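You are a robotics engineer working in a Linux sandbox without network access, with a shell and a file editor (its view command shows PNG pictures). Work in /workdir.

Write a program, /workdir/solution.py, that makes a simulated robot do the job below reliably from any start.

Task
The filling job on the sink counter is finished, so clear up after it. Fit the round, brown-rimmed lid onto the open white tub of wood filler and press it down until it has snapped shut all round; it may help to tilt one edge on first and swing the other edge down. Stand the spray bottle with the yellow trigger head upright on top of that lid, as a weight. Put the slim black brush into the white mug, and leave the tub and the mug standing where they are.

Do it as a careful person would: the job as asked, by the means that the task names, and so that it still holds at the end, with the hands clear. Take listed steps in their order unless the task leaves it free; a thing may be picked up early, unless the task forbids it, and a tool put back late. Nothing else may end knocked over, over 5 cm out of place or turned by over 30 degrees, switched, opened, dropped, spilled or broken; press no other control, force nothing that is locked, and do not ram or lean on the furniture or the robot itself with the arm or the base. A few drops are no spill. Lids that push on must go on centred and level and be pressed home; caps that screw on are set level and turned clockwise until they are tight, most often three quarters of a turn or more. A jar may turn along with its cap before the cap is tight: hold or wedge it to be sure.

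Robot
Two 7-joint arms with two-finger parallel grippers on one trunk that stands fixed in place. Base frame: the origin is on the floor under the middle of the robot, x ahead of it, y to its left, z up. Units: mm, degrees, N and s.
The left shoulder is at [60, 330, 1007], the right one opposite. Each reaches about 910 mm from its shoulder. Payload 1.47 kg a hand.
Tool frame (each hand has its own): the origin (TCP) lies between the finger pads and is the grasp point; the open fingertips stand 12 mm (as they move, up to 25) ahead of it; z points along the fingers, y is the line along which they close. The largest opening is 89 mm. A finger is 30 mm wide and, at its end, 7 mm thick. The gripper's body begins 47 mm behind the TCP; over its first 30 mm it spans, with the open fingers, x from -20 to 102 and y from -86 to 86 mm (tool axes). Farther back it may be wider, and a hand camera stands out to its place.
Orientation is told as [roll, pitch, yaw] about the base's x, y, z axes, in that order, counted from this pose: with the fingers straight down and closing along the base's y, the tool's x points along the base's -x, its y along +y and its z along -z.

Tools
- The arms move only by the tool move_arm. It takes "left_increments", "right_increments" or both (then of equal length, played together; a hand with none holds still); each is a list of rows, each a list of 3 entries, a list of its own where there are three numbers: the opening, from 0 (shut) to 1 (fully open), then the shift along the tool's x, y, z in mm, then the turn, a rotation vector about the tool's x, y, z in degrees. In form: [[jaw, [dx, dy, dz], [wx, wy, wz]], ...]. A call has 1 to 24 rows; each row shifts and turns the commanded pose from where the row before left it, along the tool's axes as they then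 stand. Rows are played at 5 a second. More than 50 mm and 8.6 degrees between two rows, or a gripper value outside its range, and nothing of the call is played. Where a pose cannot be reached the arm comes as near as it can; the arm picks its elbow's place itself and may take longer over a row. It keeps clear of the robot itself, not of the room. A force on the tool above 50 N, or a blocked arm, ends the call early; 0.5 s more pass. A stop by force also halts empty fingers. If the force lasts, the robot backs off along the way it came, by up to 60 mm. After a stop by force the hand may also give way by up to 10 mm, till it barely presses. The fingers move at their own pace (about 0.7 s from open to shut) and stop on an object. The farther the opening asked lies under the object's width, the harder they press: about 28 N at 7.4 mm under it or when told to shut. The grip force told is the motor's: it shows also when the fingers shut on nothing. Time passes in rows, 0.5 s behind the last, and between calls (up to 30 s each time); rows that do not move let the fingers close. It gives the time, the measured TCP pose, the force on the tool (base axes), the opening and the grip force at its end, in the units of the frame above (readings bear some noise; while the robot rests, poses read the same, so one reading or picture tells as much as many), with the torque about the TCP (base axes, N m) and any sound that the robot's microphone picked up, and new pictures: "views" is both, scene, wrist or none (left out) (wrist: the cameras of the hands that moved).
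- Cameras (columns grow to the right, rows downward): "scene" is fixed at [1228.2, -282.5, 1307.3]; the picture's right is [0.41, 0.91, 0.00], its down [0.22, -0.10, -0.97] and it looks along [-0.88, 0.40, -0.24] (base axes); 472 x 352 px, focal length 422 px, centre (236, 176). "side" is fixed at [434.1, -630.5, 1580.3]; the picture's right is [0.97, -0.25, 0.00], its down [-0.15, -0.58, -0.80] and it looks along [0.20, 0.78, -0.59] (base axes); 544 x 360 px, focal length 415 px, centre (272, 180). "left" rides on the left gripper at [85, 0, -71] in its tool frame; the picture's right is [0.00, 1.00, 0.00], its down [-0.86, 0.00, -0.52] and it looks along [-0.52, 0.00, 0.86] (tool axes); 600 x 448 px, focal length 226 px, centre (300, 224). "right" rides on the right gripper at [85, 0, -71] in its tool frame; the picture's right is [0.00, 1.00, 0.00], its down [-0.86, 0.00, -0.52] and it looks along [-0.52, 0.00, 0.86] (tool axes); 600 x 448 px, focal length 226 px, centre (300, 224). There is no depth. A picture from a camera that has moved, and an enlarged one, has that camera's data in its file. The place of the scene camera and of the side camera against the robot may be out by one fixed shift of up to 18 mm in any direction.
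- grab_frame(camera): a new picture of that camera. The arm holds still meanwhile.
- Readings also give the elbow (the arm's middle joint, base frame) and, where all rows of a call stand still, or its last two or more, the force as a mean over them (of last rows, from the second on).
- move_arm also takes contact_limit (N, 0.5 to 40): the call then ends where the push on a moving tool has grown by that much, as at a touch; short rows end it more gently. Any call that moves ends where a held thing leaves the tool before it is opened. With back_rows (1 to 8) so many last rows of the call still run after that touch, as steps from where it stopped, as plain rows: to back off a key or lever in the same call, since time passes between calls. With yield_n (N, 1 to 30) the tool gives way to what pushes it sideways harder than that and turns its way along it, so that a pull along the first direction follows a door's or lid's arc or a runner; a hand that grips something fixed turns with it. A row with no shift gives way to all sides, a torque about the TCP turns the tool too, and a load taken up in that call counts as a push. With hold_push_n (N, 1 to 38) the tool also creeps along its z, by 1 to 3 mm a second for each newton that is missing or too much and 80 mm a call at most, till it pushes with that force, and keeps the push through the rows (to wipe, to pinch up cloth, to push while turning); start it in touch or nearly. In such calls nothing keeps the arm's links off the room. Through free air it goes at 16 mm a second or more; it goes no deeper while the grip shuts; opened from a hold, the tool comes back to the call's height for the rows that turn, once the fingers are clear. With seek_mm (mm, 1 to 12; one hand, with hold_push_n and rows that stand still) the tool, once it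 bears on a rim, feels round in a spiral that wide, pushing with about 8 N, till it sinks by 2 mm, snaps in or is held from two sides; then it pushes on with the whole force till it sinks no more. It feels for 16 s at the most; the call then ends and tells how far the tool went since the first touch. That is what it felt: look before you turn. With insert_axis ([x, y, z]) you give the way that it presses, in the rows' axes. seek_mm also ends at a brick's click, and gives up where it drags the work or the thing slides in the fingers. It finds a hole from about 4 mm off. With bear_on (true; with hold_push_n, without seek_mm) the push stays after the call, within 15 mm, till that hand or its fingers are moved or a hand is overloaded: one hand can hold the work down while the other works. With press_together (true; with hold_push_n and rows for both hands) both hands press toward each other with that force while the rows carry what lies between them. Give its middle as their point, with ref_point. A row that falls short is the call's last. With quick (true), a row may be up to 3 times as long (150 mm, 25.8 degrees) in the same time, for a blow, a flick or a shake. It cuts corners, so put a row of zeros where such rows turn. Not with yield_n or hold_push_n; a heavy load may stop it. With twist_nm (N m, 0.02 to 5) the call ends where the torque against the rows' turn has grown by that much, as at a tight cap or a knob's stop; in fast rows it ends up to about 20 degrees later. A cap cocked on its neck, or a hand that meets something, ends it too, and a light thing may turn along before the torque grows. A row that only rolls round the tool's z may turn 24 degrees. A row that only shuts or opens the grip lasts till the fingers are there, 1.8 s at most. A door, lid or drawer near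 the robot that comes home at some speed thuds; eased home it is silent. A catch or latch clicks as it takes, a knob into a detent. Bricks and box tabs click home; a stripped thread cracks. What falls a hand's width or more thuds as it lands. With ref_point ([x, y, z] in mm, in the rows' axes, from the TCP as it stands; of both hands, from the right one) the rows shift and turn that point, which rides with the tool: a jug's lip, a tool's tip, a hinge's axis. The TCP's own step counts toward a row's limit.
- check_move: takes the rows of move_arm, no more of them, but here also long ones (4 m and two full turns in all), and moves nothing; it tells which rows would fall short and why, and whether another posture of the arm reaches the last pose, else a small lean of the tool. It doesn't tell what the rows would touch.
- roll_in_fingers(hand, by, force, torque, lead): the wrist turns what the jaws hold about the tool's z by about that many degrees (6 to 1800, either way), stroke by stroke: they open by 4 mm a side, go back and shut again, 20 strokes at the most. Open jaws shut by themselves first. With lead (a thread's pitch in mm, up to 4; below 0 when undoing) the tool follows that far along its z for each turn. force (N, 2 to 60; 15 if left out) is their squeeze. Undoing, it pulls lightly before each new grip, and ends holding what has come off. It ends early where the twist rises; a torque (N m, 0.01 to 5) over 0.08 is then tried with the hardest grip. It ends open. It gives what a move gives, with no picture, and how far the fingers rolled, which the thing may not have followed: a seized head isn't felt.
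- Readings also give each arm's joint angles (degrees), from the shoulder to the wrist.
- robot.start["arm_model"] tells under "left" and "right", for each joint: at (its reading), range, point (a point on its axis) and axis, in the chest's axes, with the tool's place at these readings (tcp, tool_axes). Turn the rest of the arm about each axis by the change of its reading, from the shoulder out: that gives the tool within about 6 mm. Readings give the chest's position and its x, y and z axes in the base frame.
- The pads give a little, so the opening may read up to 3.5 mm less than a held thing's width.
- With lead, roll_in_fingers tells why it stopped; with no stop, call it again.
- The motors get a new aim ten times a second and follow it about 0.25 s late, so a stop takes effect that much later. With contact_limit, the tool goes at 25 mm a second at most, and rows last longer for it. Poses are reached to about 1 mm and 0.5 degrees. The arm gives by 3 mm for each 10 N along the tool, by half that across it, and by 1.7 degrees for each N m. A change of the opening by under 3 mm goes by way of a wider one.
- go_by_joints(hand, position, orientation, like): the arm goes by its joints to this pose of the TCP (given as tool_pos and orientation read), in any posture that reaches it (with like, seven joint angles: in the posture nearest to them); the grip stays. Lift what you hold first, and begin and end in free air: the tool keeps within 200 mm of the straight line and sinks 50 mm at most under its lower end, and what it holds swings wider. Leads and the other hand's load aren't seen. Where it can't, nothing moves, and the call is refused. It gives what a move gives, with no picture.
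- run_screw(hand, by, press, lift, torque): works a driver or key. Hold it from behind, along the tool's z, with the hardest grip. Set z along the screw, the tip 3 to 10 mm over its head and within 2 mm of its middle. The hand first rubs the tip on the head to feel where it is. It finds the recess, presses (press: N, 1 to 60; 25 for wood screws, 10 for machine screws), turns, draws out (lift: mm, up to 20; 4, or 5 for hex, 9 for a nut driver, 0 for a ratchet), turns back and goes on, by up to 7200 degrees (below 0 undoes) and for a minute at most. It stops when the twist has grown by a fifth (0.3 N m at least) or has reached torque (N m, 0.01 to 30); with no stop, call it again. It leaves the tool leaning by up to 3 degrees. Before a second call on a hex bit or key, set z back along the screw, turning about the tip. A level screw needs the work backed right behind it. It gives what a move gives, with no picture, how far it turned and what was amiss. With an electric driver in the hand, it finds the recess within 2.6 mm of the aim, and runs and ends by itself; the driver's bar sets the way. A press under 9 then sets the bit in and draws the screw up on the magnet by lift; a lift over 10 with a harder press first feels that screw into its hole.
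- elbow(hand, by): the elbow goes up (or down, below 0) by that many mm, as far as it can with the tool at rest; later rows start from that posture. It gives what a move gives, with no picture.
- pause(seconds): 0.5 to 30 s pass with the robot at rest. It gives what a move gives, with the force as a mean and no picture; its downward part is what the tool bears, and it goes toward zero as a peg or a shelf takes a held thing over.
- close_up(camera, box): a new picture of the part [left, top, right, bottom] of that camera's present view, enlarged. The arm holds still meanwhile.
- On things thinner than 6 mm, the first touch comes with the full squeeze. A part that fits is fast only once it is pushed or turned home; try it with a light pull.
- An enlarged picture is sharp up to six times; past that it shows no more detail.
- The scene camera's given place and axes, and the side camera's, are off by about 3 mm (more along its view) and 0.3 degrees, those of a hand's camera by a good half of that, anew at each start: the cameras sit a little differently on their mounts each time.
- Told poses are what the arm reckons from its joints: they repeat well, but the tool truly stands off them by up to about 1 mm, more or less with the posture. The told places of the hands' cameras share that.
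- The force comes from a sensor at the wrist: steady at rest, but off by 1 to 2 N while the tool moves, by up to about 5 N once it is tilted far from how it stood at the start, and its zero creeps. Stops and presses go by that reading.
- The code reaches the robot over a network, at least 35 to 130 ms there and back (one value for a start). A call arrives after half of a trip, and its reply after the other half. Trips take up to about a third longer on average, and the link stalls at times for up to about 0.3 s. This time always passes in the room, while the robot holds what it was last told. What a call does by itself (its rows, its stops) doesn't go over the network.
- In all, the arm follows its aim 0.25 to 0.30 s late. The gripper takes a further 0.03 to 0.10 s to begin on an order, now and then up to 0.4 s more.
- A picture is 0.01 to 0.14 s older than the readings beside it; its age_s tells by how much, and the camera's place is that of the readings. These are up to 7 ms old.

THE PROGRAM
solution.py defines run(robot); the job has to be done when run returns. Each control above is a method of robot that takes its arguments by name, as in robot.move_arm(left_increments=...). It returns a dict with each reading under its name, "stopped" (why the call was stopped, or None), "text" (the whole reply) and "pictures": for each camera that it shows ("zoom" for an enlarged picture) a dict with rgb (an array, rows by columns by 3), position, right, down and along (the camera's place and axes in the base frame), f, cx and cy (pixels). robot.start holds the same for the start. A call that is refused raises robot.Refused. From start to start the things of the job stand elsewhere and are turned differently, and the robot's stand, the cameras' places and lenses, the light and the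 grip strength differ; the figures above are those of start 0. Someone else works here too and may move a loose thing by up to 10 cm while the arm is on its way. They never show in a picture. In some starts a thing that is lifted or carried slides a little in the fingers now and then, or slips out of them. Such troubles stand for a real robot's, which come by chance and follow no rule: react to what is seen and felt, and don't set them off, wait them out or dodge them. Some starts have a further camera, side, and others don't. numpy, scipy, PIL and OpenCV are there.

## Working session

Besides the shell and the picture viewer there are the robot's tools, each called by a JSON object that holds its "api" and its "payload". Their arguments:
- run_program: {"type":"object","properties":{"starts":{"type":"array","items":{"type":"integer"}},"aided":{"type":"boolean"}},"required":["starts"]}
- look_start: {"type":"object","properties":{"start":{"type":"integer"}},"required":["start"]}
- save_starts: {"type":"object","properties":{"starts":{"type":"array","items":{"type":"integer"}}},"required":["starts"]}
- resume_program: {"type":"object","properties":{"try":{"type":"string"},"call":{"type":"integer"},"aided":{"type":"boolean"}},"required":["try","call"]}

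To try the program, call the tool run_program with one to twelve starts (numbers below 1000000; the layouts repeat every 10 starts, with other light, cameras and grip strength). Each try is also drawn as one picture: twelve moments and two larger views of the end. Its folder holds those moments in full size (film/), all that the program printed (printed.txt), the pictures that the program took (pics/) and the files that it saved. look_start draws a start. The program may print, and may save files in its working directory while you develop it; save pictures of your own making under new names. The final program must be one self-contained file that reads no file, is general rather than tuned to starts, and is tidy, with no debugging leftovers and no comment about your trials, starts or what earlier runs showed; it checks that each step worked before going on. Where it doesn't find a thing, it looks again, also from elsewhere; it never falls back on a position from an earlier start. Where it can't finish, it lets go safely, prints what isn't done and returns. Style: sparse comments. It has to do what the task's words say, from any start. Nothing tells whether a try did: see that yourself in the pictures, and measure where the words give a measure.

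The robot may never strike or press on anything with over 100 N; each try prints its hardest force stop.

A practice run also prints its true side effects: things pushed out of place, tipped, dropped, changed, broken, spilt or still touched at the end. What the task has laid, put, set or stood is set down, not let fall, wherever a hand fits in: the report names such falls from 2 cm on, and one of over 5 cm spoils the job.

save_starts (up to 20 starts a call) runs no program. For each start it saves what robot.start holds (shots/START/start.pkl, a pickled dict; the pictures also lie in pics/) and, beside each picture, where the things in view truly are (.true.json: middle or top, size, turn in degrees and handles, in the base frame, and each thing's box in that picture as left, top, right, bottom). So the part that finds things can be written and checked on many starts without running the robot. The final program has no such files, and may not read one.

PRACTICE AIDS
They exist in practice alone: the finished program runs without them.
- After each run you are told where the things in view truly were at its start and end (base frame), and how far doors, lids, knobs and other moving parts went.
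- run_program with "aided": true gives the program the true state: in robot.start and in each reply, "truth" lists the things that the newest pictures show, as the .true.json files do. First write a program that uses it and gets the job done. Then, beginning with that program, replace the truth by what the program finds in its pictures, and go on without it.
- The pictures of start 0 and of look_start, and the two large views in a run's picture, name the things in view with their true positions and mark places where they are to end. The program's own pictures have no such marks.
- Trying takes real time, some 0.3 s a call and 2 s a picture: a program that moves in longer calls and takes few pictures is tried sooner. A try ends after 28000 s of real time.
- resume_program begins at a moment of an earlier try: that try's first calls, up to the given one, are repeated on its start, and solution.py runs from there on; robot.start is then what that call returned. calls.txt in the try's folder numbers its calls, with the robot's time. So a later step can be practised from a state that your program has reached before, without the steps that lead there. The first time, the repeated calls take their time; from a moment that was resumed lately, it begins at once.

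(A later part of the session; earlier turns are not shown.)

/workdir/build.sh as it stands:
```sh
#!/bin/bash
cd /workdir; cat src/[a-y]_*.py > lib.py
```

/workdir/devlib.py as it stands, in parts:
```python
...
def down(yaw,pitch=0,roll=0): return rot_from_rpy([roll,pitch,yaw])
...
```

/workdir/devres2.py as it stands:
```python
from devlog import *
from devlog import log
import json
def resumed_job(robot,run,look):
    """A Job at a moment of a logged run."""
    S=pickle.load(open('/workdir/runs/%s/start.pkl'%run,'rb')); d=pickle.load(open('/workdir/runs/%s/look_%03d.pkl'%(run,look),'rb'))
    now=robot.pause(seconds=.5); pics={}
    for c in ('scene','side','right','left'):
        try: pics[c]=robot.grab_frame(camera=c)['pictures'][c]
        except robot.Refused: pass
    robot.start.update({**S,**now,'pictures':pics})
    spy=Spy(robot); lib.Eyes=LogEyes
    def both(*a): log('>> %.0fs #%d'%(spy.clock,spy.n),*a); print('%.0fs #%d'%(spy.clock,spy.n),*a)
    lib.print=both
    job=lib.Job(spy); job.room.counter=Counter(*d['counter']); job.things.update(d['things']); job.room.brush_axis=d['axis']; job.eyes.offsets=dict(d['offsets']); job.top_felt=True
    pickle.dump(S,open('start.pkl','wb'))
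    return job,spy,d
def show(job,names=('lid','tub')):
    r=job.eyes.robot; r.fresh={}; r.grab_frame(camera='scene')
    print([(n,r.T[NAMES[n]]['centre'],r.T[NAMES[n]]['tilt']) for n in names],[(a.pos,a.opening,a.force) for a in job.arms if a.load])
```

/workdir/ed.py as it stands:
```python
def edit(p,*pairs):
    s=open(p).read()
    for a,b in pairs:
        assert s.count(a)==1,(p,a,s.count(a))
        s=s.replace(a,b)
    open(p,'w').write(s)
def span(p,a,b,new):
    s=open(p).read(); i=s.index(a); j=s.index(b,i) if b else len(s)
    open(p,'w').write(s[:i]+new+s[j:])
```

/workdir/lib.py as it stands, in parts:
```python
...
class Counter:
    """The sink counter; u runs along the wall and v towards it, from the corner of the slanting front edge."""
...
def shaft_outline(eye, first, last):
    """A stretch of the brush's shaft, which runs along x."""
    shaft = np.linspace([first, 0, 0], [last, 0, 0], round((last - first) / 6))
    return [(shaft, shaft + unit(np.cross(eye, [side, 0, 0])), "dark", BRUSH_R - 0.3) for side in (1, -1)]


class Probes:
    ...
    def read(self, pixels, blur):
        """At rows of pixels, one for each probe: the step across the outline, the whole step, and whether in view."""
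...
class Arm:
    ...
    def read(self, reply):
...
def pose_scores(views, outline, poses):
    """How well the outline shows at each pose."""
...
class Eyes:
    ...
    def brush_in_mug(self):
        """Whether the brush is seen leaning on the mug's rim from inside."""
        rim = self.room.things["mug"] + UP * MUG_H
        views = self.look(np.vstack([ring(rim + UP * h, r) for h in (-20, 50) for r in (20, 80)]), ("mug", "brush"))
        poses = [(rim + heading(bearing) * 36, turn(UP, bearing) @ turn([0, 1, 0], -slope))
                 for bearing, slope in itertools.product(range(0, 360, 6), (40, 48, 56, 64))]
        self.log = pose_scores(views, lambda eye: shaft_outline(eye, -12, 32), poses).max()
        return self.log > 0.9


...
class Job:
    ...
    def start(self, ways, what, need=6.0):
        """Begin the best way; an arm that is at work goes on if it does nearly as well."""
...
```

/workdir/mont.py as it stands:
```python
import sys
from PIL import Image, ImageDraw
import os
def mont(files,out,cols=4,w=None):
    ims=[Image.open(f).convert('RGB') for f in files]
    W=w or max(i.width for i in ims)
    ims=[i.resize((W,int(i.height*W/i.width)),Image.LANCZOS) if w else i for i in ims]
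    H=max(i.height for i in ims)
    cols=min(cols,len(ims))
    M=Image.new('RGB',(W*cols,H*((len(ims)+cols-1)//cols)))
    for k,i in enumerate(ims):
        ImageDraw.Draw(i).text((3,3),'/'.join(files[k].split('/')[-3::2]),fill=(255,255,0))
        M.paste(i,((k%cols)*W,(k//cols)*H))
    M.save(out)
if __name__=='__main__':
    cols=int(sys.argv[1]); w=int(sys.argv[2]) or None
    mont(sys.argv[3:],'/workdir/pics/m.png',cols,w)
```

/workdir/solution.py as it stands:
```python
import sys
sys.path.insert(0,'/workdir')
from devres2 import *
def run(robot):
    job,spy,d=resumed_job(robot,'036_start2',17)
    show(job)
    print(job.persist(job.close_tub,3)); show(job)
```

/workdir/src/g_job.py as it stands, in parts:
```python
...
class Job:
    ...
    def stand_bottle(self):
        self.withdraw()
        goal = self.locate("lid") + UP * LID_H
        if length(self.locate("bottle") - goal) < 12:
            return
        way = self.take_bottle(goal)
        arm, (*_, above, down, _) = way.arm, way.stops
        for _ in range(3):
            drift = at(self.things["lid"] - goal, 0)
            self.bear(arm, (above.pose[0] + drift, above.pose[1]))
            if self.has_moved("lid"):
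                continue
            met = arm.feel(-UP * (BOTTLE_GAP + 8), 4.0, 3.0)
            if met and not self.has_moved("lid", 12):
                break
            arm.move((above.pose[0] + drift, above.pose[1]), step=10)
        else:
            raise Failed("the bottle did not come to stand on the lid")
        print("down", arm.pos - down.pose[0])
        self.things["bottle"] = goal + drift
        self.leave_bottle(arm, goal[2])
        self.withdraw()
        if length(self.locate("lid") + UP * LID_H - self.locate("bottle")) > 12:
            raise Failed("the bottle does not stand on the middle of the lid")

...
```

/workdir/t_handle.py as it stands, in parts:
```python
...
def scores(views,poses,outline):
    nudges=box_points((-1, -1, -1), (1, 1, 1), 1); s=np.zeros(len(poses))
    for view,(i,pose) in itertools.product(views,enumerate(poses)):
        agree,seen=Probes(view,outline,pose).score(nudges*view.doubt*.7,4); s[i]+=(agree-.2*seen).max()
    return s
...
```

View /workdir/runs/039_start2/film.png

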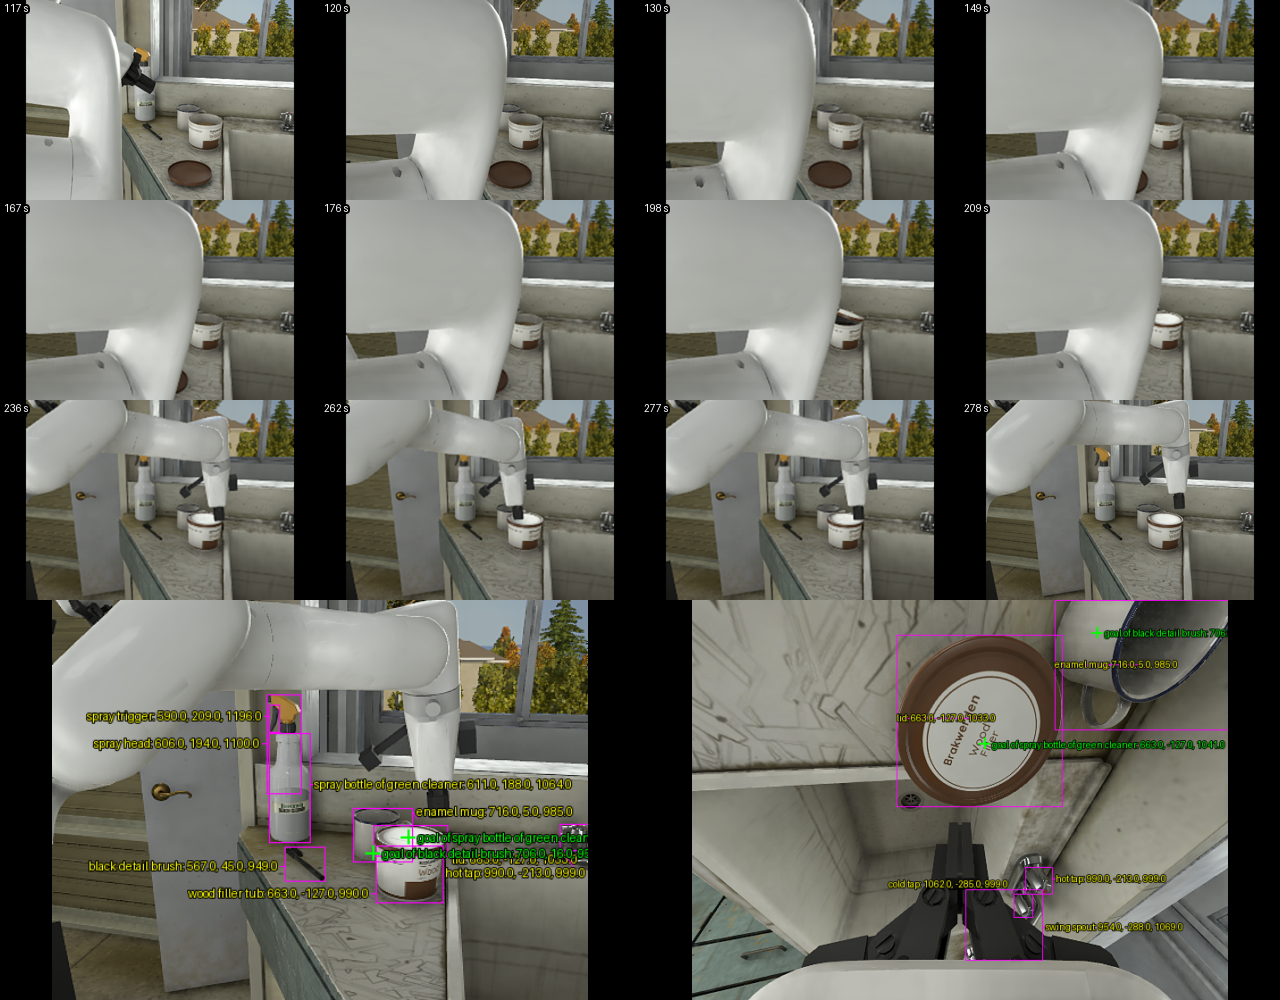

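```bash
cd /workdir && cut -c1-200 runs/039_start2/log.txt
```

```text
  120s #5 L1 lid 16 None None  0.1s
  120s #9 L2 lid 130 [ 513.2 -242.9  945.2] moved 69 merit 1.68 sc100/100 si100/100 ri100/100 le100/100 err [-0.8 -0.9 -0.1] tilt 180 0.5s
  120s #13 L3 lid 16 [ 512.7 -243.2  945.2] moved 1 merit 1.58 sc92/100 si98/100 ri96/100 le96/100 err [-1.3 -1.2 -0.1] tilt 180 0.1s
  120s #17 L4 tub 16 [ 663.2 -129.   945.2] moved 3 merit 2.50 sc91/100 si87/100 ri94/100 le96/100 err [-0.8 -1.   0.2] 0.2s
  134s #25 L5 lid 16 [ 513.3 -243.4  945.2] moved 1 merit 0.97 sc0/36 si79/80 ri74/84 le92/96 err [-0.7 -1.4 -0.1] tilt 180 0.1s
  138s #30 L6 lid 16 [ 513.3 -243.3  945.2] moved 0 merit 0.85 si63/64 ri64/76 le80/84 err [-0.7 -1.3 -0.1] tilt 180 0.1s
  143s #37 L7 lid 16 [ 443.3 -230.3  945.2] moved 1 merit 0.91 sc0/16 si79/84 ri60/84 le91/92 err [-1.7 -0.3 -0.1] tilt 180 0.2s
  170s #51 L8 lid 16 [ 443.3 -229.4  945.2] moved 1 merit 1.13 sc27/100 si98/100 ri98/100 le82/100 err [-1.7  0.6 -0.1] tilt 180 0.1s
  173s #56 L9 lid 16 [ 442.2 -228.7  945.2] moved 2 merit 0.96 sc27/72 si94/100 ri82/84 le62/100 err [-2.8  1.3 -0.1] tilt 180 0.1s
  188s #65 L10 held_lid True [  -0.1   -0.3   63.5    2.7  664.5 -128. ] sc54/64,78/100 si91/100,87/100 ri53/67,45/51 le52/60,66/66 rel err [-0.5 -0.2 -0.3] true rel [  0.  -2. 207.] tilt 3
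  190s #70 L11 held_lid True [   0.1   -0.3   64.1    3.1  664.9 -127.8] sc25/71,78/100 si87/100,67/100 ri66/75,39/41 le60/60,84/96 rel err [-0.3 -0.3 -0.1] true rel [  1.  -1. 141.] tilt 3
  200s #78 L12 held_lid True [   0.2    0.2   64.1    2.8  663.9 -127.6] sc31/67,68/96 si91/100,39/100 ri54/67,20/43 le37/60,73/87 rel err [-0.9 -0.7 -0.3] true rel [  2.   0. 101.] tilt 12
  218s #92 L13 lid 16 [ 661.1 -127.3 1027.7] moved 3 merit 1.49 sc40/74 si55/76 ri62/96 le93/100 err [-0.9 -0.3 -1.6] 0.2s
>> 238s #104 rim [91.8 91.7 91.8 92. ]
    heard 107  snap
>> 278s #135 pressed [90.  90.  89.8 90.  90.2] [1, 0]
```

```bash
cd /workdir && python - <<'E'
from ed import *
import re
edit('src/f_eyes.py',("""        self.log = pose_scores(views, lambda eye: shaft_outline(eye, -12, 32), poses).max()
        return self.log > 0.9""","""        scores = pose_scores(views, lambda eye: shaft_outline(eye, -12, 32), poses)
        self.log = scores.max()
        return scores.max() > 0.9"""))
s=open('src/f_eyes.py').read(); s=re.sub(r'(?m)^(\s+self\.log = .*)$',r'\1  #dbg',s); open('src/f_eyes.py','w').write(s)
s=open('src/g_job.py').read(); s=re.sub(r'(?m)^(\s+print\("(rim|pressed|swing|down|brush|in mug)".*)$',r'\1  #dbg',s); open('src/g_job.py','w').write(s)
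E
cat > final.sh <<'E'
#!/bin/bash
cd /workdir; ./build.sh; grep -v '#dbg' lib.py > solution.py
python - <<'P'
import ast,re,collections
s=open('/workdir/solution.py').read(); t=ast.parse(s)
words=collections.Counter(re.findall(r'[A-Za-z_]\w*',s))
for n in ast.walk(t):
    if isinstance(n,(ast.FunctionDef,ast.ClassDef)) and words[n.name]<2 and n.name!='run': print('unused',n.name)
    if isinstance(n,ast.Name) and isinstance(n.ctx,ast.Store) and words[n.id]<2: print('unused',n.id)
    if isinstance(n,ast.Attribute) and isinstance(n.ctx,ast.Store) and words[n.attr]<2: print('unused attr',n.attr)
    if isinstance(n,ast.FunctionDef):
        st={m.id for m in ast.walk(n) if isinstance(m,ast.Name) and isinstance(m.ctx,ast.Store)}|{a.arg for a in n.args.args}
        ld={m.id for m in ast.walk(n) if isinstance(m,ast.Name) and isinstance(m.ctx,ast.Load)}
        for v in st-ld-{'_','self'}: print('unused local',n.name,v)
print(len(s.splitlines()),'lines; longest',max(map(len,s.splitlines())),'; >125:',sum(len(l)>125 for l in s.splitlines()))
P
E
chmod +x final.sh; ./final.sh; grep -n "print(" solution.py
```

```text
unused local stand_bottle down
1876 lines; longest 134 ; >125: 15
1848:                print(trouble)
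1857:                print(trouble)
1868:        print(f"Nothing is done: {trouble}.")
1876:        print(f"{'Done' if done else 'Not done'}: {what}.")
```

```bash
cd /workdir && python - <<'E'
from ed import *
edit('src/g_job.py',("arm, (*_, above, down, _) = way.arm, way.stops","arm, above = way.arm, way.stops[-3]"),("arm.pos - down.pose[0])  #dbg","arm.pos - way.stops[-2].pose[0])  #dbg"))
E
./final.sh
```

```text
1876 lines; longest 134 ; >125: 15
```

{"api": "run_program", "payload": {"starts": [100,101,102,103,104,105]}}

```text
start 100: the program ran to its end; ended at 470 s after 433 calls; force stops 0; side effects: none; picture: runs/040_start100/film.png
truly, at the start (base frame, mm): wood filler tub middle [685.0, -110.0, 990.0], turned 163.0 degrees; spray bottle of green cleaner middle [663.0, 207.0, 1064.0], turned -45.0 degrees; lid middle [581.0, -213.0, 950.0], turned -45.0 degrees; black detail brush middle [638.0, 60.0, 949.0], turned -123.0 degrees; enamel mug middle [768.0, 24.0, 985.0], turned -45.0 degrees; spray trigger middle [642.0, 228.0, 1196.0], turned to -0.0 degrees (shut 0.0, open 18.0); spray head middle [657.0, 213.0, 1100.0], turned -45.0 degrees
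truly, at the end (base frame, mm): wood filler tub middle [677.0, -105.0, 990.0], turned 164.0 degrees; spray bottle of green cleaner middle [678.0, -105.0, 1157.0], turned -52.0 degrees; lid middle [677.0, -105.0, 1033.0], turned -44.0 degrees; black detail brush middle [780.0, 48.0, 1012.0], turned -149.0 degrees; enamel mug middle [768.0, 24.0, 985.0], turned -45.0 degrees; spray trigger middle [660.0, -82.0, 1289.0], turned to -0.0 degrees (shut 0.0, open 18.0); spray head middle [673.0, -99.0, 1193.0], turned -52.0 degrees
truly, parts that move: spray trigger turns from 0 (shut) to 18 (open) degrees: -0 at the start, -0 to -0 on the way, -0 at the end; swing spout turns from -35 (shut) to 70 (open) degrees: 0 at the start, 0 to 0 on the way, 0 at the end; hot tap turns from 0 (shut) to 85 (open) degrees: 0 at the start, 0 to 0 on the way, 0 at the end; cold tap turns from 0 (shut) to 85 (open) degrees: 0 at the start, 0 to 0 on the way, 0 at the end
the brush did not come between the fingers
Done: shutting the tub.
Done: standing the bottle on the lid.
Done: putting the brush into the mug.

start 101: the program ran to its end; ended at 453 s after 434 calls; force stops 0; side effects: none; picture: runs/040_start101/film.png
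truly, at the start (base frame, mm): wood filler tub middle [685.0, -175.0, 990.0], turned -144.0 degrees; spray bottle of green cleaner middle [617.0, 182.0, 1064.0], turned -45.0 degrees; lid middle [535.0, -238.0, 950.0], turned -45.0 degrees; black detail brush middle [571.0, -26.0, 949.0], turned 65.0 degrees; enamel mug middle [723.0, -1.0, 985.0], turned -45.0 degrees; spray trigger middle [597.0, 202.0, 1196.0], turned to -0.0 degrees (shut 0.0, open 18.0); spray head middle [612.0, 187.0, 1100.0], turned -45.0 degrees
truly, at the end (base frame, mm): wood filler tub middle [678.0, -167.0, 990.0], turned -144.0 degrees; spray bottle of green cleaner middle [654.0, -22.0, 1064.0], turned -35.0 degrees; lid middle [678.0, -167.0, 1033.0], turned -49.0 degrees; black detail brush middle [711.0, 44.0, 1010.0], turned -23.0 degrees; enamel mug middle [741.0, 15.0, 985.0], turned -48.0 degrees; spray trigger middle [630.0, -5.0, 1196.0], turned to -0.0 degrees (shut 0.0, open 18.0); spray head middle [647.0, -17.0, 1100.0], turned -35.0 degrees
truly, parts that move: spray trigger turns from 0 (shut) to 18 (open) degrees: -0 at the start, -0 to -0 on the way, -0 at the end; swing spout turns from -35 (shut) to 70 (open) degrees: 0 at the start, 0 to 0 on the way, 0 at the end; hot tap turns from 0 (shut) to 85 (open) degrees: 0 at the start, 0 to 0 on the way, 0 at the end; cold tap turns from 0 (shut) to 85 (open) degrees: 0 at the start, 0 to 0 on the way, 0 at the end
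the bottle does not stand on the middle of the lid
no free way to the bottle
no free way to the bottle
no free way to the bottle
no free way to the bottle
no free way to the bottle
no free way to the bottle
no free way to the bottle
Done: shutting the tub.
Not done: standing the bottle on the lid.
Done: putting the brush into the mug.

start 102: the program ran to its end; ended at 405 s after 373 calls; force stops 0; side effects: none; picture: runs/040_start102/film.png
truly, at the start (base frame, mm): wood filler tub middle [664.0, -128.0, 990.0], turned 20.0 degrees; spray bottle of green cleaner middle [611.0, 188.0, 1064.0], turned -45.0 degrees; lid middle [529.0, -232.0, 950.0], turned -45.0 degrees; black detail brush middle [567.0, 45.0, 949.0], turned 87.0 degrees; enamel mug middle [716.0, 5.0, 985.0], turned -45.0 degrees; spray trigger middle [590.0, 209.0, 1196.0], turned to -0.0 degrees (shut 0.0, open 18.0); spray head middle [606.0, 194.0, 1100.0], turned -45.0 degrees
truly, at the end (base frame, mm): wood filler tub middle [663.0, -126.0, 990.0], turned 21.0 degrees; spray bottle of green cleaner middle [660.0, -126.0, 1157.0], turned -68.0 degrees; lid middle [663.0, -126.0, 1033.0], turned -45.0 degrees; black detail brush middle [736.0, 10.0, 1013.0], turned 151.0 degrees; enamel mug middle [716.0, 5.0, 985.0], turned -45.0 degrees; spray head middle [657.0, -119.0, 1193.0], turned -68.0 degrees; spray trigger middle [649.0, -99.0, 1289.0], turned to -0.0 degrees (shut 0.0, open 18.0)
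truly, parts that move: spray trigger turns from 0 (shut) to 18 (open) degrees: -0 at the start, -0 to -0 on the way, -0 at the end; swing spout turns from -35 (shut) to 70 (open) degrees: 0 at the start, 0 to 0 on the way, 0 at the end; hot tap turns from 0 (shut) to 85 (open) degrees: 0 at the start, 0 to 0 on the way, 0 at the end; cold tap turns from 0 (shut) to 85 (open) degrees: 0 at the start, 0 to 0 on the way, 0 at the end
the bottle has slid in the fingers
Done: shutting the tub.
Done: standing the bottle on the lid.
Done: putting the brush into the mug.

start 103: the program ran to its end; ended at 336 s after 314 calls; force stops 0; side effects: none; picture: runs/040_start103/film.png
truly, at the start (base frame, mm): wood filler tub middle [624.0, -172.0, 990.0], turned 120.0 degrees; spray bottle of green cleaner middle [572.0, 175.0, 1064.0], turned -45.0 degrees; lid middle [490.0, -245.0, 950.0], turned -45.0 degrees; black detail brush middle [549.0, 35.0, 949.0], turned -92.0 degrees; enamel mug middle [740.0, -36.0, 985.0], turned 87.0 degrees; spray trigger middle [552.0, 195.0, 1196.0], turned to -0.0 degrees (shut 0.0, open 18.0); spray head middle [567.0, 180.0, 1100.0], turned -45.0 degrees
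truly, at the end (base frame, mm): wood filler tub middle [623.0, -171.0, 990.0], turned 120.0 degrees; spray bottle of green cleaner middle [624.0, -171.0, 1157.0], turned -60.0 degrees; lid middle [623.0, -171.0, 1033.0], turned -44.0 degrees; black detail brush middle [745.0, -36.0, 1004.0], turned -123.0 degrees; enamel mug middle [740.0, -36.0, 985.0], turned 87.0 degrees; spray trigger middle [610.0, -146.0, 1289.0], turned to -0.0 degrees (shut 0.0, open 18.0); spray head middle [620.0, -164.0, 1193.0], turned -60.0 degrees
truly, parts that move: spray trigger turns from 0 (shut) to 18 (open) degrees: -0 at the start, -0 to -0 on the way, -0 at the end; swing spout turns from -35 (shut) to 70 (open) degrees: 0 at the start, 0 to 0 on the way, 0 at the end; hot tap turns from 0 (shut) to 85 (open) degrees: 0 at the start, 0 to 0 on the way, 0 at the end; cold tap turns from 0 (shut) to 85 (open) degrees: 0 at the start, 0 to 0 on the way, 0 at the end
Done: shutting the tub.
Done: standing the bottle on the lid.
Done: putting the brush into the mug.

start 104: the program ran to its end; ended at 408 s after 373 calls; force stops 0; side effects: none; picture: runs/040_start104/film.png
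truly, at the start (base frame, mm): wood filler tub middle [420.0, -569.0, 990.0], turned -90.0 degrees; spray bottle of green cleaner middle [615.0, -320.0, 1064.0], turned -90.0 degrees; lid middle [260.0, -559.0, 950.0], turned -90.0 degrees; black detail brush middle [438.0, -374.0, 949.0], turned 101.0 degrees; enamel mug middle [560.0, -524.0, 985.0], turned -90.0 degrees; spray trigger middle [615.0, -291.0, 1196.0], turned to -0.0 degrees (shut 0.0, open 18.0); spray head middle [615.0, -313.0, 1100.0], turned -90.0 degrees
truly, at the end (base frame, mm): wood filler tub middle [420.0, -569.0, 990.0], turned -90.0 degrees; spray bottle of green cleaner middle [418.0, -568.0, 1158.0], turned -95.0 degrees; lid middle [420.0, -569.0, 1034.0], turned -116.0 degrees; black detail brush middle [564.0, -525.0, 1004.0], turned 84.0 degrees; enamel mug middle [560.0, -524.0, 985.0], turned -90.0 degrees; spray trigger middle [420.0, -539.0, 1290.0], turned to -0.0 degrees (shut 0.0, open 18.0); spray head middle [419.0, -560.0, 1195.0], turned -95.0 degrees
truly, parts that move: spray trigger turns from 0 (shut) to 18 (open) degrees: -0 at the start, -0 to -0 on the way, -0 at the end; swing spout turns from -35 (shut) to 70 (open) degrees: 0 at the start, 0 to 0 on the way, 0 at the end; hot tap turns from 0 (shut) to 85 (open) degrees: 0 at the start, 0 to 0 on the way, 0 at the end; cold tap turns from 0 (shut) to 85 (open) degrees: 0 at the start, 0 to 0 on the way, 0 at the end
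the brush slipped out of the fingers
Done: shutting the tub.
Done: standing the bottle on the lid.
Done: putting the brush into the mug.

start 105: the program ran to its end; ended at 461 s after 481 calls; force stops 0; side effects: none; picture: runs/040_start105/film.png
truly, at the start (base frame, mm): wood filler tub middle [662.0, -138.0, 990.0], turned -45.0 degrees; spray bottle of green cleaner middle [624.0, 175.0, 1064.0], turned -45.0 degrees; lid middle [542.0, -244.0, 950.0], turned -45.0 degrees; black detail brush middle [548.0, 50.0, 949.0], turned -175.0 degrees; enamel mug middle [768.0, -23.0, 985.0], turned 89.0 degrees; spray trigger middle [604.0, 195.0, 1196.0], turned to -0.0 degrees (shut 0.0, open 18.0); spray head middle [619.0, 180.0, 1100.0], turned -45.0 degrees
truly, at the end (base frame, mm): wood filler tub middle [662.0, -138.0, 990.0], turned -45.0 degrees; spray bottle of green cleaner middle [662.0, -138.0, 1157.0], turned -64.0 degrees; lid middle [662.0, -138.0, 1033.0], turned -48.0 degrees; black detail brush middle [749.0, -24.0, 1013.0], turned -10.0 degrees; enamel mug middle [774.0, -24.0, 985.0], turned 91.0 degrees; spray head middle [659.0, -131.0, 1193.0], turned -64.0 degrees; spray trigger middle [649.0, -112.0, 1289.0], turned to -0.0 degrees (shut 0.0, open 18.0)
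truly, parts that move: spray trigger turns from 0 (shut) to 18 (open) degrees: -0 at the start, -0 to 0.1 on the way, -0 at the end; swing spout turns from -35 (shut) to 70 (open) degrees: 0 at the start, 0 to 0 on the way, 0 at the end; hot tap turns from 0 (shut) to 85 (open) degrees: 0 at the start, 0 to 0 on the way, 0 at the end; cold tap turns from 0 (shut) to 85 (open) degrees: 0 at the start, 0 to 0 on the way, 0 at the end
the bottle does not stand on the middle of the lid
the bottle did not come between the fingers
the bottle has slid in the fingers
the brush did not come between the fingers
Done: shutting the tub.
Done: standing the bottle on the lid.
Done: putting the brush into the mug.
```

View /workdir/runs/040_start101/film.png

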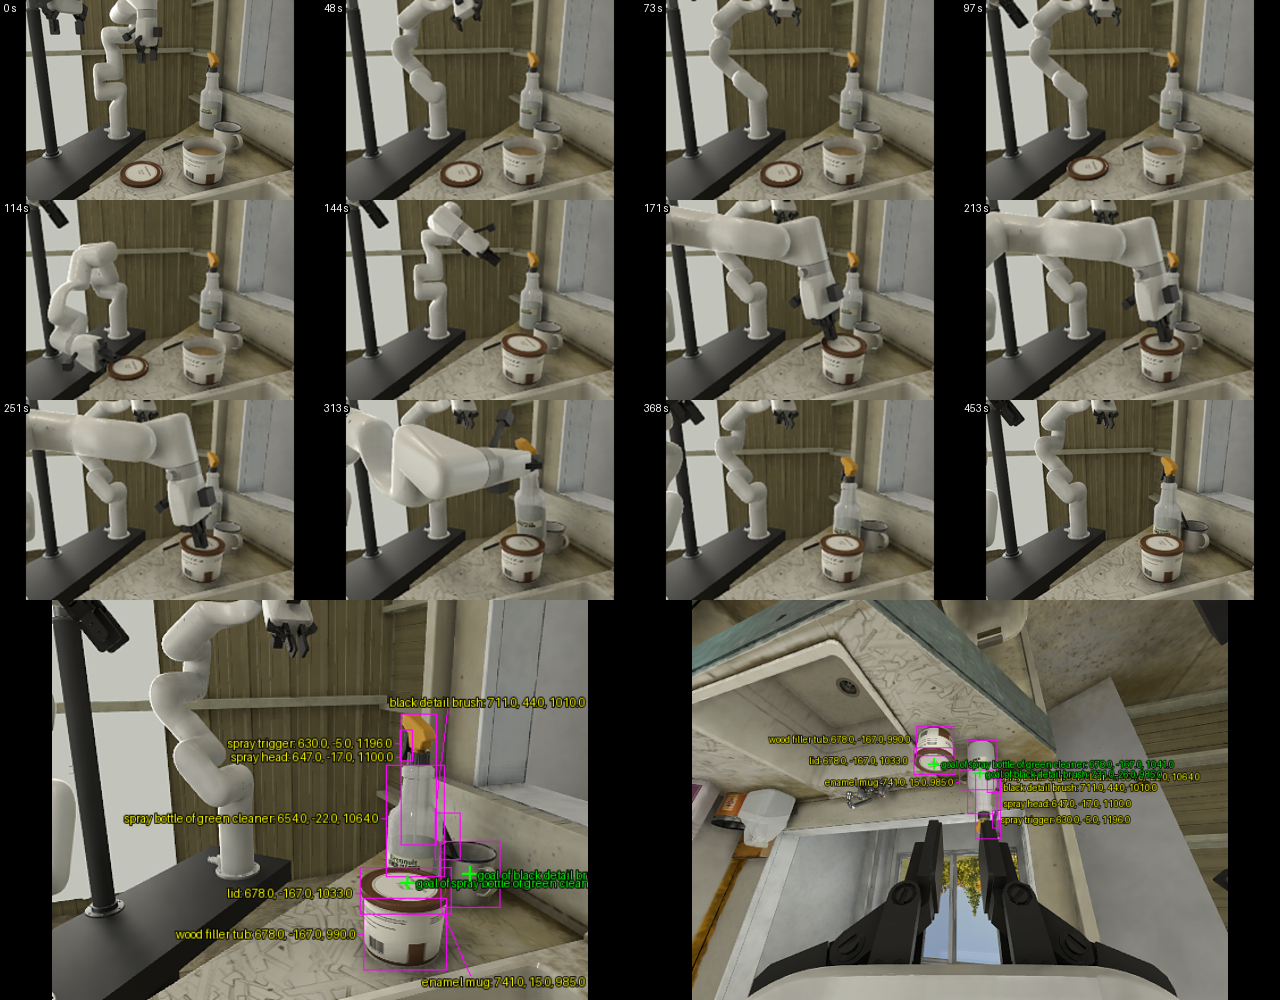

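```bash
cd /workdir && cp solution.py fallback_040.py; ls runs/040_start101 runs/040_start101/film; ls runs/040_start101/pics | wc -l;  ls runs/040_start101/pics | head -8; cat runs/040_start101/calls.txt | awk '{printf "%s:%s:%s ", $1,$2,substr($4,1,2)}' | cut -c1-6000
```

```text
runs/040_start101:
calls.txt
film
film.png
pics
printed.txt
solution.py

runs/040_start101/film:
00_0s.png
01_48s.png
02_73s.png
03_97s.png
04_114s.png
05_144s.png
06_171s.png
07_213s.png
08_251s.png
09_313s.png
10_368s.png
11_453s.png
528
000_left.json
000_left.png
000_right.json
000_right.png
000_scene.json
000_scene.png
000_side.json
000_side.png
1:2.4:mo 2:4.3:mo 3:4.4:gr 4:4.5:gr 5:7.1:mo 6:9.2:mo 7:9.3:gr 8:9.4:gr 9:37.7:go 10:39.3:go 11:41.3:go 12:43.0:go 13:44.8:go 14:46.5:go 15:48.2:go 16:50.1:go 17:50.1:gr 18:50.3:gr 19:51.9:cl 20:52.0:cl 21:52.1:cl 22:52.2:cl 23:52.5:cl 24:52.7:cl 25:52.8:cl 26:52.9:cl 27:53.1:cl 28:53.3:cl 29:53.4:cl 30:53.5:cl 31:53.7:cl 32:53.9:cl 33:54.0:cl 34:54.1:cl 35:66.0:cl 36:66.1:cl 37:66.2:cl 38:66.3:cl 39:66.9:cl 40:67.0:cl 41:67.1:cl 42:67.2:cl 43:67.5:cl 44:67.6:cl 45:67.7:cl 46:67.8:cl 47:68.0:cl 48:68.1:cl 49:68.2:cl 50:68.3:cl 51:72.6:mo 52:74.5:go 53:74.7:cl 54:74.7:cl 55:74.9:cl 56:75.0:cl 57:76.2:mo 58:79.9:mo 59:80.0:cl 60:80.1:cl 61:80.2:cl 62:80.3:cl 63:82.8:mo 64:85.2:mo 65:86.2:mo 66:86.3:cl 67:86.4:cl 68:86.5:cl 69:86.7:cl 70:88.1:mo 71:90.3:mo 72:90.4:cl 73:90.5:cl 74:90.6:cl 75:90.7:cl 76:91.7:mo 77:92.5:mo 78:93.6:mo 79:93.7:cl 80:93.8:cl 81:93.9:cl 82:94.0:cl 83:97.0:go 84:100.4:mo 85:101.3:go 86:103.1:go 87:104.8:go 88:106.7:go 89:108.2:go 90:108.3:cl 91:108.4:cl 92:108.5:cl 93:108.6:cl 94:111.4:mo 95:111.5:cl 96:111.6:cl 97:111.7:cl 98:111.8:cl 99:113.2:pa 100:114.2:mo 101:115.7:mo 102:120.1:mo 103:120.2:cl 104:120.3:cl 105:120.5:cl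 106:120.6:cl 107:122.9:mo 108:123.0:cl 109:123.1:cl 110:123.2:cl 111:123.3:cl 112:125.7:mo 113:128.6:mo 114:130.6:mo 115:133.1:mo 116:133.1:cl 117:133.3:cl 118:133.4:cl 119:133.5:cl 120:135.1:mo 121:136.1:mo 122:139.2:mo 123:140.2:mo 124:142.3:go 125:143.9:go 126:145.6:go 127:147.3:go 128:149.9:go 129:151.6:go 130:153.4:go 131:153.5:cl 132:153.6:cl 133:153.7:cl 134:153.8:cl 135:154.1:cl 136:154.2:cl 137:154.4:cl 138:154.5:cl 139:155.1:cl 140:155.2:cl 141:155.3:cl 142:155.4:cl 143:157.1:mo 144:160.5:mo 145:161.5:mo 146:163.2:mo 147:166.3:mo 148:167.2:mo 149:168.8:mo 150:170.8:mo 151:171.8:mo 152:173.4:mo 153:176.5:mo 154:177.3:mo 155:178.3:mo 156:179.9:go 157:180.0:cl 158:180.1:cl 159:180.2:cl 160:180.3:cl 161:182.1:mo 162:184.7:mo 163:186.8:mo 164:186.9:cl 165:187.0:cl 166:187.1:cl 167:187.2:cl 168:187.4:cl 169:187.6:cl 170:187.7:cl 171:187.8:cl 172:188.3:cl 173:188.4:cl 174:188.5:cl 175:188.6:cl 176:190.4:go 177:190.5:cl 178:190.6:cl 179:190.7:cl 180:190.8:cl 181:192.4:mo 182:195.9:mo 183:196.9:mo 184:198.5:mo 185:202.0:mo 186:202.9:mo 187:204.5:mo 188:206.2:mo 189:207.1:mo 190:208.7:mo 191:210.6:mo 192:211.6:mo 193:213.0:mo 194:214.9:mo 195:216.1:mo 196:217.2:mo 197:218.2:mo 198:219.7:mo 199:220.9:mo 200:222.8:mo 201:224.1:mo 202:225.1:mo 203:226.2:mo 204:227.6:mo 205:229.3:mo 206:231.1:mo 207:232.4:mo 208:233.4:mo 209:234.5:mo 210:235.9:mo 211:237.6:mo 212:239.4:mo 213:240.7:mo 214:241.7:mo 215:243.2:mo 216:244.8:mo 217:246.6:mo 218:247.9:mo 219:248.9:mo 220:250.0:mo 221:251.4:mo 222:252.5:mo 223:255.1:go 224:257.7:go 225:260.2:go 226:260.3:cl 227:260.4:cl 228:260.5:cl 229:260.6:cl 230:260.9:cl 231:261.0:cl 232:261.1:cl 233:261.2:cl 234:267.9:mo 235:269.9:go 236:271.7:go 237:273.5:go 238:275.5:go 239:275.6:cl 240:275.8:cl 241:275.9:cl 242:276.0:cl 243:277.8:mo 244:279.6:mo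 245:279.7:cl 246:279.8:cl 247:279.9:cl 248:280.0:cl 249:282.0:mo 250:282.1:cl 251:282.2:cl 252:282.3:cl 253:282.4:cl 254:284.4:mo 255:284.5:cl 256:284.6:cl 257:284.7:cl 258:284.9:cl 259:286.2:pa 260:288.1:mo 261:289.9:mo 262:291.9:mo 263:293.1:pa 264:294.5:mo 265:295.7:pa 266:297.1:mo 267:298.3:pa 268:299.8:mo 269:301.0:pa 270:302.4:mo 271:303.6:pa 272:305.9:mo 273:307.1:pa 274:308.5:mo 275:309.7:pa 276:309.8:cl 277:309.9:cl 278:310.0:cl 279:313.2:mo 280:313.2:cl 281:313.4:cl 282:314.9:mo 283:316.1:mo 284:317.4:mo 285:318.5:pa 286:321.0:mo 287:323.0:go 288:324.8:go 289:327.3:go 290:329.1:go 291:330.8:go 292:330.9:cl 293:331.0:cl 294:331.1:cl 295:331.3:cl 296:331.6:cl 297:331.7:cl 298:331.8:cl 299:331.9:cl 300:332.1:cl 301:332.2:cl 302:332.3:cl 303:332.4:cl 304:335.1:cl 305:335.2:cl 306:335.4:cl 307:335.5:cl 308:335.8:cl 309:335.9:cl 310:336.0:cl 311:336.1:cl 312:336.4:cl 313:336.5:cl 314:336.6:cl 315:336.8:cl 316:341.8:cl 317:342.0:cl 318:342.1:cl 319:342.2:cl 320:342.4:cl 321:342.6:cl 322:342.7:cl 323:342.8:cl 324:347.6:cl 325:347.7:cl 326:347.8:cl 327:348.0:cl 328:348.2:cl 329:348.3:cl 330:348.4:cl 331:348.5:cl 332:353.7:cl 333:353.8:cl 334:353.9:cl 335:354.0:cl 336:354.3:cl 337:354.4:cl 338:354.5:cl 339:354.8:cl 340:359.0:cl 341:359.1:cl 342:359.2:cl 343:359.3:cl 344:359.5:cl 345:359.6:cl 346:359.7:cl 347:359.8:cl 348:364.1:cl 349:364.2:cl 350:364.4:cl 351:364.5:cl 352:364.7:cl 353:364.8:cl 354:364.9:cl 355:365.0:cl 356:368.4:cl 357:368.5:cl 358:368.6:cl 359:368.8:cl 360:369.0:cl 361:369.1:cl 362:369.2:cl 363:369.3:cl 364:373.1:cl 365:373.2:cl 366:373.3:cl 367:373.4:cl 368:373.6:cl 369:373.7:cl 370:373.8:cl 371:373.9:cl 372:374.3:cl 373:374.4:cl 374:374.5:cl 375:374.6:cl 376:374.8:cl 377:374.9:cl 378:375.0:cl 379:375.2:cl 380:375.4:cl 381:375.5:cl 382:375.7:cl 383:375.8:cl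 384:407.0:mo 385:408.5:go 386:410.1:go 387:410.2:cl 388:410.3:cl 389:410.5:cl 390:410.6:cl 391:412.8:mo 392:412.9:cl 393:413.1:cl 394:413.2:cl 395:413.3:cl 396:415.1:mo 397:417.1:mo 398:417.9:mo 399:418.0:cl 400:418.1:cl 401:418.2:cl 402:418.4:cl 403:420.0:pa 404:421.1:mo 405:422.3:mo 406:429.8:mo 407:431.8:mo 408:431.9:cl 409:432.1:cl 410:432.2:cl 411:432.3:cl 412:432.4:cl 413:432.6:cl 414:433.6:mo 415:439.0:mo 416:440.6:mo 417:440.7:cl 418:440.8:cl 419:440.9:cl 420:441.8:mo 421:442.9:mo 422:444.9:mo 423:446.9:go 424:448.7:go 425:450.3:go 426:451.8:go 427:451.8:cl 428:451.9:cl 429:452.1:cl 430:452.2:cl 431:452.4:cl 432:452.5:cl 433:452.6:cl 434:452.8:cl 
```

```bash
cd /workdir && ls runs/040_start101/pics | grep png | awk '{printf "%s ",$1}' | cut -c1-4200 | tail -c 3000
```

```text
zoom.png 049_zoom.png 050_zoom.png 051_zoom.png 052_zoom.png 053_zoom.png 054_zoom.png 055_zoom.png 056_zoom.png 060_zoom.png 061_zoom.png 062_zoom.png 063_zoom.png 067_zoom.png 068_zoom.png 069_zoom.png 070_zoom.png 075_zoom.png 076_zoom.png 077_zoom.png 078_zoom.png 082_zoom.png 083_zoom.png 084_zoom.png 085_zoom.png 089_zoom.png 090_zoom.png 091_zoom.png 092_zoom.png 102_zoom.png 103_zoom.png 104_zoom.png 106_zoom.png 108_zoom.png 109_zoom.png 110_zoom.png 111_zoom.png 117_zoom.png 118_zoom.png 120_zoom.png 121_zoom.png 123_zoom.png 124_zoom.png 125_zoom.png 126_zoom.png 132_zoom.png 133_zoom.png 134_zoom.png 135_zoom.png 150_zoom.png 151_zoom.png 152_zoom.png 153_zoom.png 154_zoom.png 155_zoom.png 156_zoom.png 157_zoom.png 158_zoom.png 159_zoom.png 160_zoom.png 161_zoom.png 179_zoom.png 180_zoom.png 181_zoom.png 182_zoom.png 186_zoom.png 187_zoom.png 188_zoom.png 189_zoom.png 190_zoom.png 191_zoom.png 192_zoom.png 193_zoom.png 194_zoom.png 195_zoom.png 196_zoom.png 197_zoom.png 200_zoom.png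 201_zoom.png 202_zoom.png 203_zoom.png 254_zoom.png 255_zoom.png 256_zoom.png 257_zoom.png 258_zoom.png 259_zoom.png 260_zoom.png 261_zoom.png 268_zoom.png 269_zoom.png 270_zoom.png 271_zoom.png 274_zoom.png 275_zoom.png 276_zoom.png 277_zoom.png 279_zoom.png 281_zoom.png 282_zoom.png 283_zoom.png 285_zoom.png 286_zoom.png 287_zoom.png 288_zoom.png 307_zoom.png 308_zoom.png 309_zoom.png 312_zoom.png 313_zoom.png 325_zoom.png 326_zoom.png 327_zoom.png 328_zoom.png 329_zoom.png 330_zoom.png 331_zoom.png 332_zoom.png 333_zoom.png 334_zoom.png 335_zoom.png 336_zoom.png 337_zoom.png 338_zoom.png 339_zoom.png 340_zoom.png 341_zoom.png 342_zoom.png 343_zoom.png 344_zoom.png 345_zoom.png 346_zoom.png 347_zoom.png 348_zoom.png 349_zoom.png 350_zoom.png 351_zoom.png 352_zoom.png 353_zoom.png 354_zoom.png 355_zoom.png 356_zoom.png 357_zoom.png 358_zoom.png 359_zoom.png 360_zoom.png 361_zoom.png 362_zoom.png 364_zoom.png 365_zoom.png 366_zoom.png 367_zoom.png 368_zoom.png 369_zoom.png 370_zoom.png 371_zoom.png 372_zoom.png 373_zoom.png 374_zoom.png 375_zoom.png 376_zoom.png 377_zoom.png 378_zoom.png 379_zoom.png 380_zoom.png 381_zoom.png 382_zoom.png 383_zoom.png 384_zoom.png 385_zoom.png 386_zoom.png 387_zoom.png 388_zoom.png 389_zoom.png 390_zoom.png 392_zoom.png 393_zoom.png 394_zoom.png 395_zoom.png 396_zoom.png 397_zoom.png 398_zoom.png 399_zoom.png 400_zoom.png 401_zoom.png 402_zoom.png 403_zoom.png 404_zoom.png 405_zoom.png 406_zoom.png 407_zoom.png 408_zoom.png 409_zoom.png 410_zoom.png 411_zoom.png 412_zoom.png 413_zoom.png 414_zoom.png 415_zoom.png 416_zoom.png 417_zoom.png 418_zoom.png 423_zoom.png 424_zoom.png 425_zoom.png 426_zoom.png 428_zoom.png 429_zoom.png 430_zoom.png 431_zoom.png 435_zoom.png 436_zoom.png 437_zoom.png 438_zoom.png 445_zoom.png 446_zoom.png 447_zoom.png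 448_zoom.png 449_zoom.png 450_zoom.png 454_zoom.png 455_zoom.png 456_zoom.png 464_zoom.png 465_zoom.png 466_zoom.png 467_zoom.png 468_zoom.png 470_zoom.png 471_zoom.png 472_zoom.png 
```

```bash
cd /workdir && P=runs/040_start101/pics; python mont.py 4 400 $P/{254,255,256,257,307,308,309,312,313}_zoom.png runs/040_start101/film/09_313s.png $P/{325,326}_zoom.png; cat $P/307_zoom.json; ls $P | sed -n '/^25[0-9]/p;/^3[01]/p' | tr '\n' ' '
```

```text
{"position": [822.0, -716.2, 1311.8], "right": [0.9038, 0.428, 0.0], "down": [0.1141, -0.2408, -0.9638], "along": [-0.4125, 0.8711, -0.2665], "f": 1733.9, "cx": -70.4, "cy": -159.4, "age_s": 0.035}254_zoom.json 254_zoom.png 255_zoom.json 255_zoom.png 256_zoom.json 256_zoom.png 257_zoom.json 257_zoom.png 258_zoom.json 258_zoom.png 259_zoom.json 259_zoom.png 307_zoom.json 307_zoom.png 308_zoom.json 308_zoom.png 309_zoom.json 309_zoom.png 312_zoom.json 312_zoom.png 313_zoom.json 313_zoom.png 
```

View /workdir/pics/m.png

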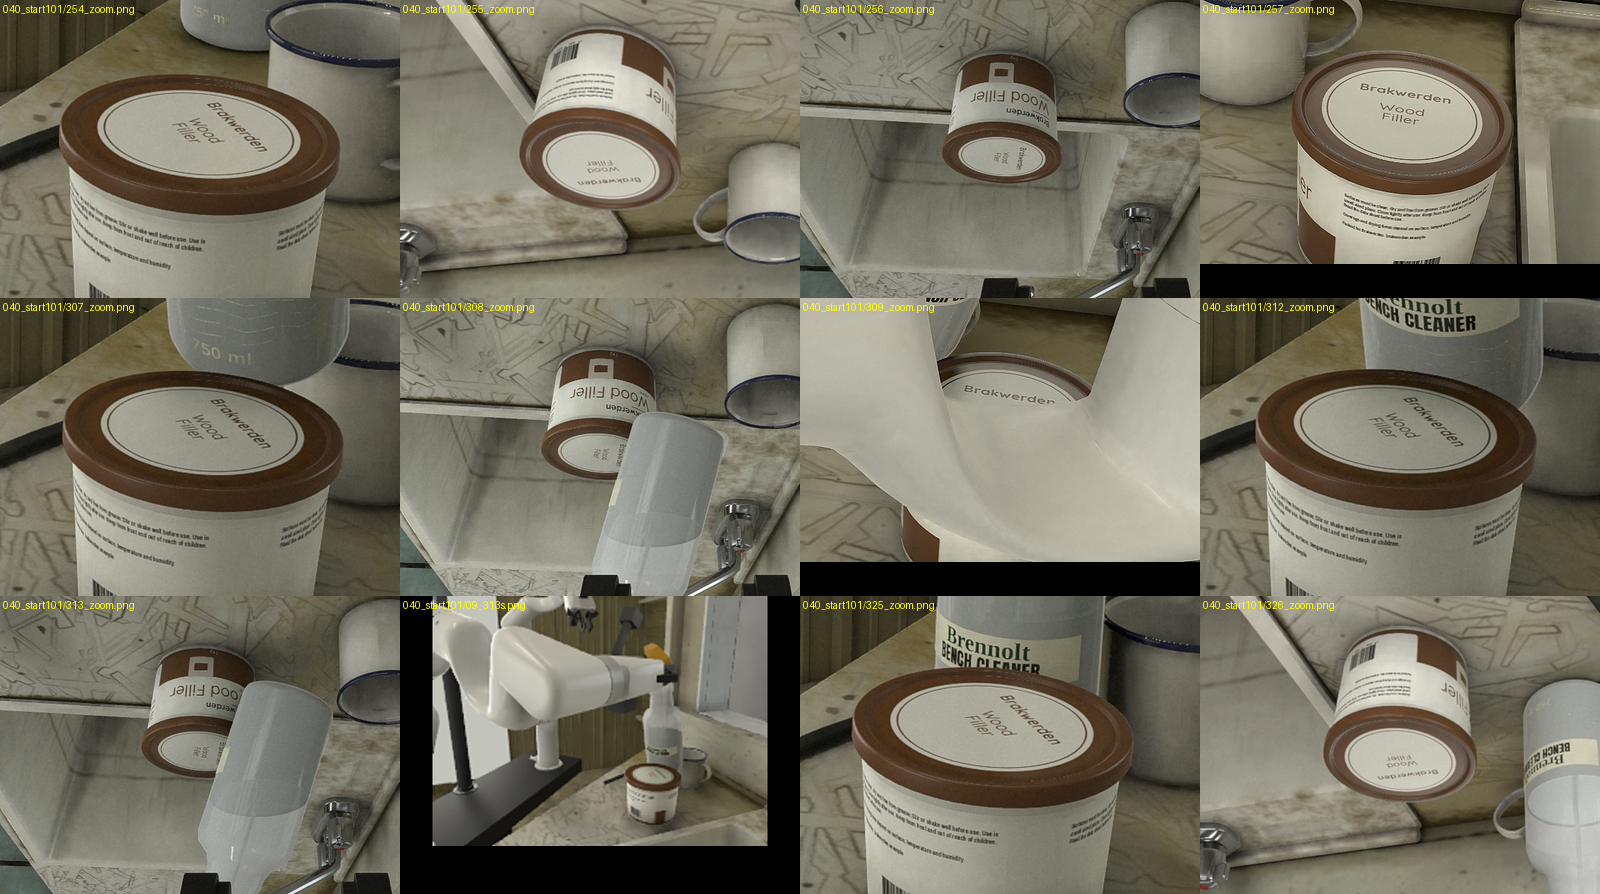

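```bash
cd /workdir && cat > solution.py <<'E'
import sys
sys.path.insert(0,'/workdir')
from devworld import *
def run(robot):
    print(robot.start['text'][:1500])
    for c in ('scene','side','right'):
        r=robot.grab_frame(camera=c)
        print([(t['name'],t['centre'],t['tilt'],t['foot_top_z']) for t in r['truth'] if 'spray b' in t['name'] or 'lid' in t['name']])
E
```

```text
(no output)
```

{"api": "resume_program", "payload": {"try": "040_start101", "call": 275, "aided": true}}

```text
start 101: the program ran to its end; ended at 310 s after 3 calls; force stops 0; side effects: spray head is still touched; picture: runs/041_start101/film.png
truly, at the start (base frame, mm): wood filler tub middle [685.0, -175.0, 990.0], turned -144.0 degrees; spray bottle of green cleaner middle [617.0, 182.0, 1064.0], turned -45.0 degrees; lid middle [535.0, -238.0, 950.0], turned -45.0 degrees; black detail brush middle [571.0, -26.0, 949.0], turned 65.0 degrees; enamel mug middle [723.0, -1.0, 985.0], turned -45.0 degrees; spray trigger middle [597.0, 202.0, 1196.0], turned to -0.0 degrees (shut 0.0, open 18.0); spray head middle [612.0, 187.0, 1100.0], turned -45.0 degrees
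truly, at the end (base frame, mm): wood filler tub middle [678.0, -167.0, 990.0], turned -144.0 degrees; spray bottle of green cleaner middle [678.0, -105.0, 1153.0], turned -33.0 degrees; lid middle [678.0, -167.0, 1033.0], turned -49.0 degrees; black detail brush middle [571.0, -26.0, 949.0], turned 65.0 degrees; enamel mug middle [732.0, -4.0, 985.0], turned -37.0 degrees; spray head middle [672.0, -113.0, 1189.0], turned -33.0 degrees; spray trigger middle [654.0, -132.0, 1283.0], turned to -0.0 degrees (shut 0.0, open 18.0); swing spout middle [989.0, -323.0, 1069.0], turned to 0.0 degrees (shut -35.0, open 70.0)
truly, parts that move: spray trigger turns from 0 (shut) to 18 (open) degrees: -0 at the start, -0 to -0 on the way, -0 at the end; swing spout turns from -35 (shut) to 70 (open) degrees: 0 at the start, 0 to 0 on the way, 0 at the end; hot tap turns from 0 (shut) to 85 (open) degrees: 0 at the start, 0 to 0 on the way, 0 at the end; cold tap turns from 0 (shut) to 85 (open) degrees: 0 at the start, 0 to 0 on the way, 0 at the end
clock: 309.7
left_tool_pos: [310.2, 241.2, 1358.1]
left_orientation: [-0.2, -36.1, -38.8]
left_ft_force: [-1.0, 1.1, 0.9]
left_mean force: [-0.78, 1.02, 1.19]
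left_moment: [-0.13, -0.03, -0.02]
left_opening: 17.1
left_grasp_force: 0.1
left_joint angles: [-6.5, -43.0, 1.0, 97.1, 25.4, 97.6, 145.4]
left_elbow: [-100.2, 311.0, 1257.1]
right_tool_pos: [672.8, -173.5, 1276.9]
right_orientation: [-86.5, 89.8, 168.8]
right_ft_force: [-0.2, 1.2, -5.2]
right_mean force: [-0.23, 1.15, -4.98]
right_moment: [-0.11, 0.01, -0.02]
right_opening: 48.7
right_grasp_force: 22.9
right_joint angles: [22.2, 19.1, -38.3, 84.4, 101.6, 91.8, -99.1]
right_elbow: [197.0, -309.0, 1270.0]
chest position: [-0.1, -0.1, 1007.0]
chest axes: [[1.0, 0.0, -0.0001], [0.0, 1.0, 0.0], [0.0001, 0.0, 1.0]]
[('spray bottle of green cleaner', [678.0, -105.0, 1153.0], 19, [1022.0, 1284.0]), ('lid', [678.0, -167.0, 1033.0], 0, [1028.0, 1038.0])]
[('spray bottle of green cleaner', [678.0, -105.0, 1153.0], 19, [1022.0, 1284.0]), ('lid', [678.0, -167.0, 1033.0], 0, [1028.0, 1038.0])]
[('spray bottle of green cleaner', [678.0, -105.0, 1153.0], 19, [1022.0, 1284.0]), ('lid', [678.0, -167.0, 1033.0], 0, [1028.0, 1038.0])]
```

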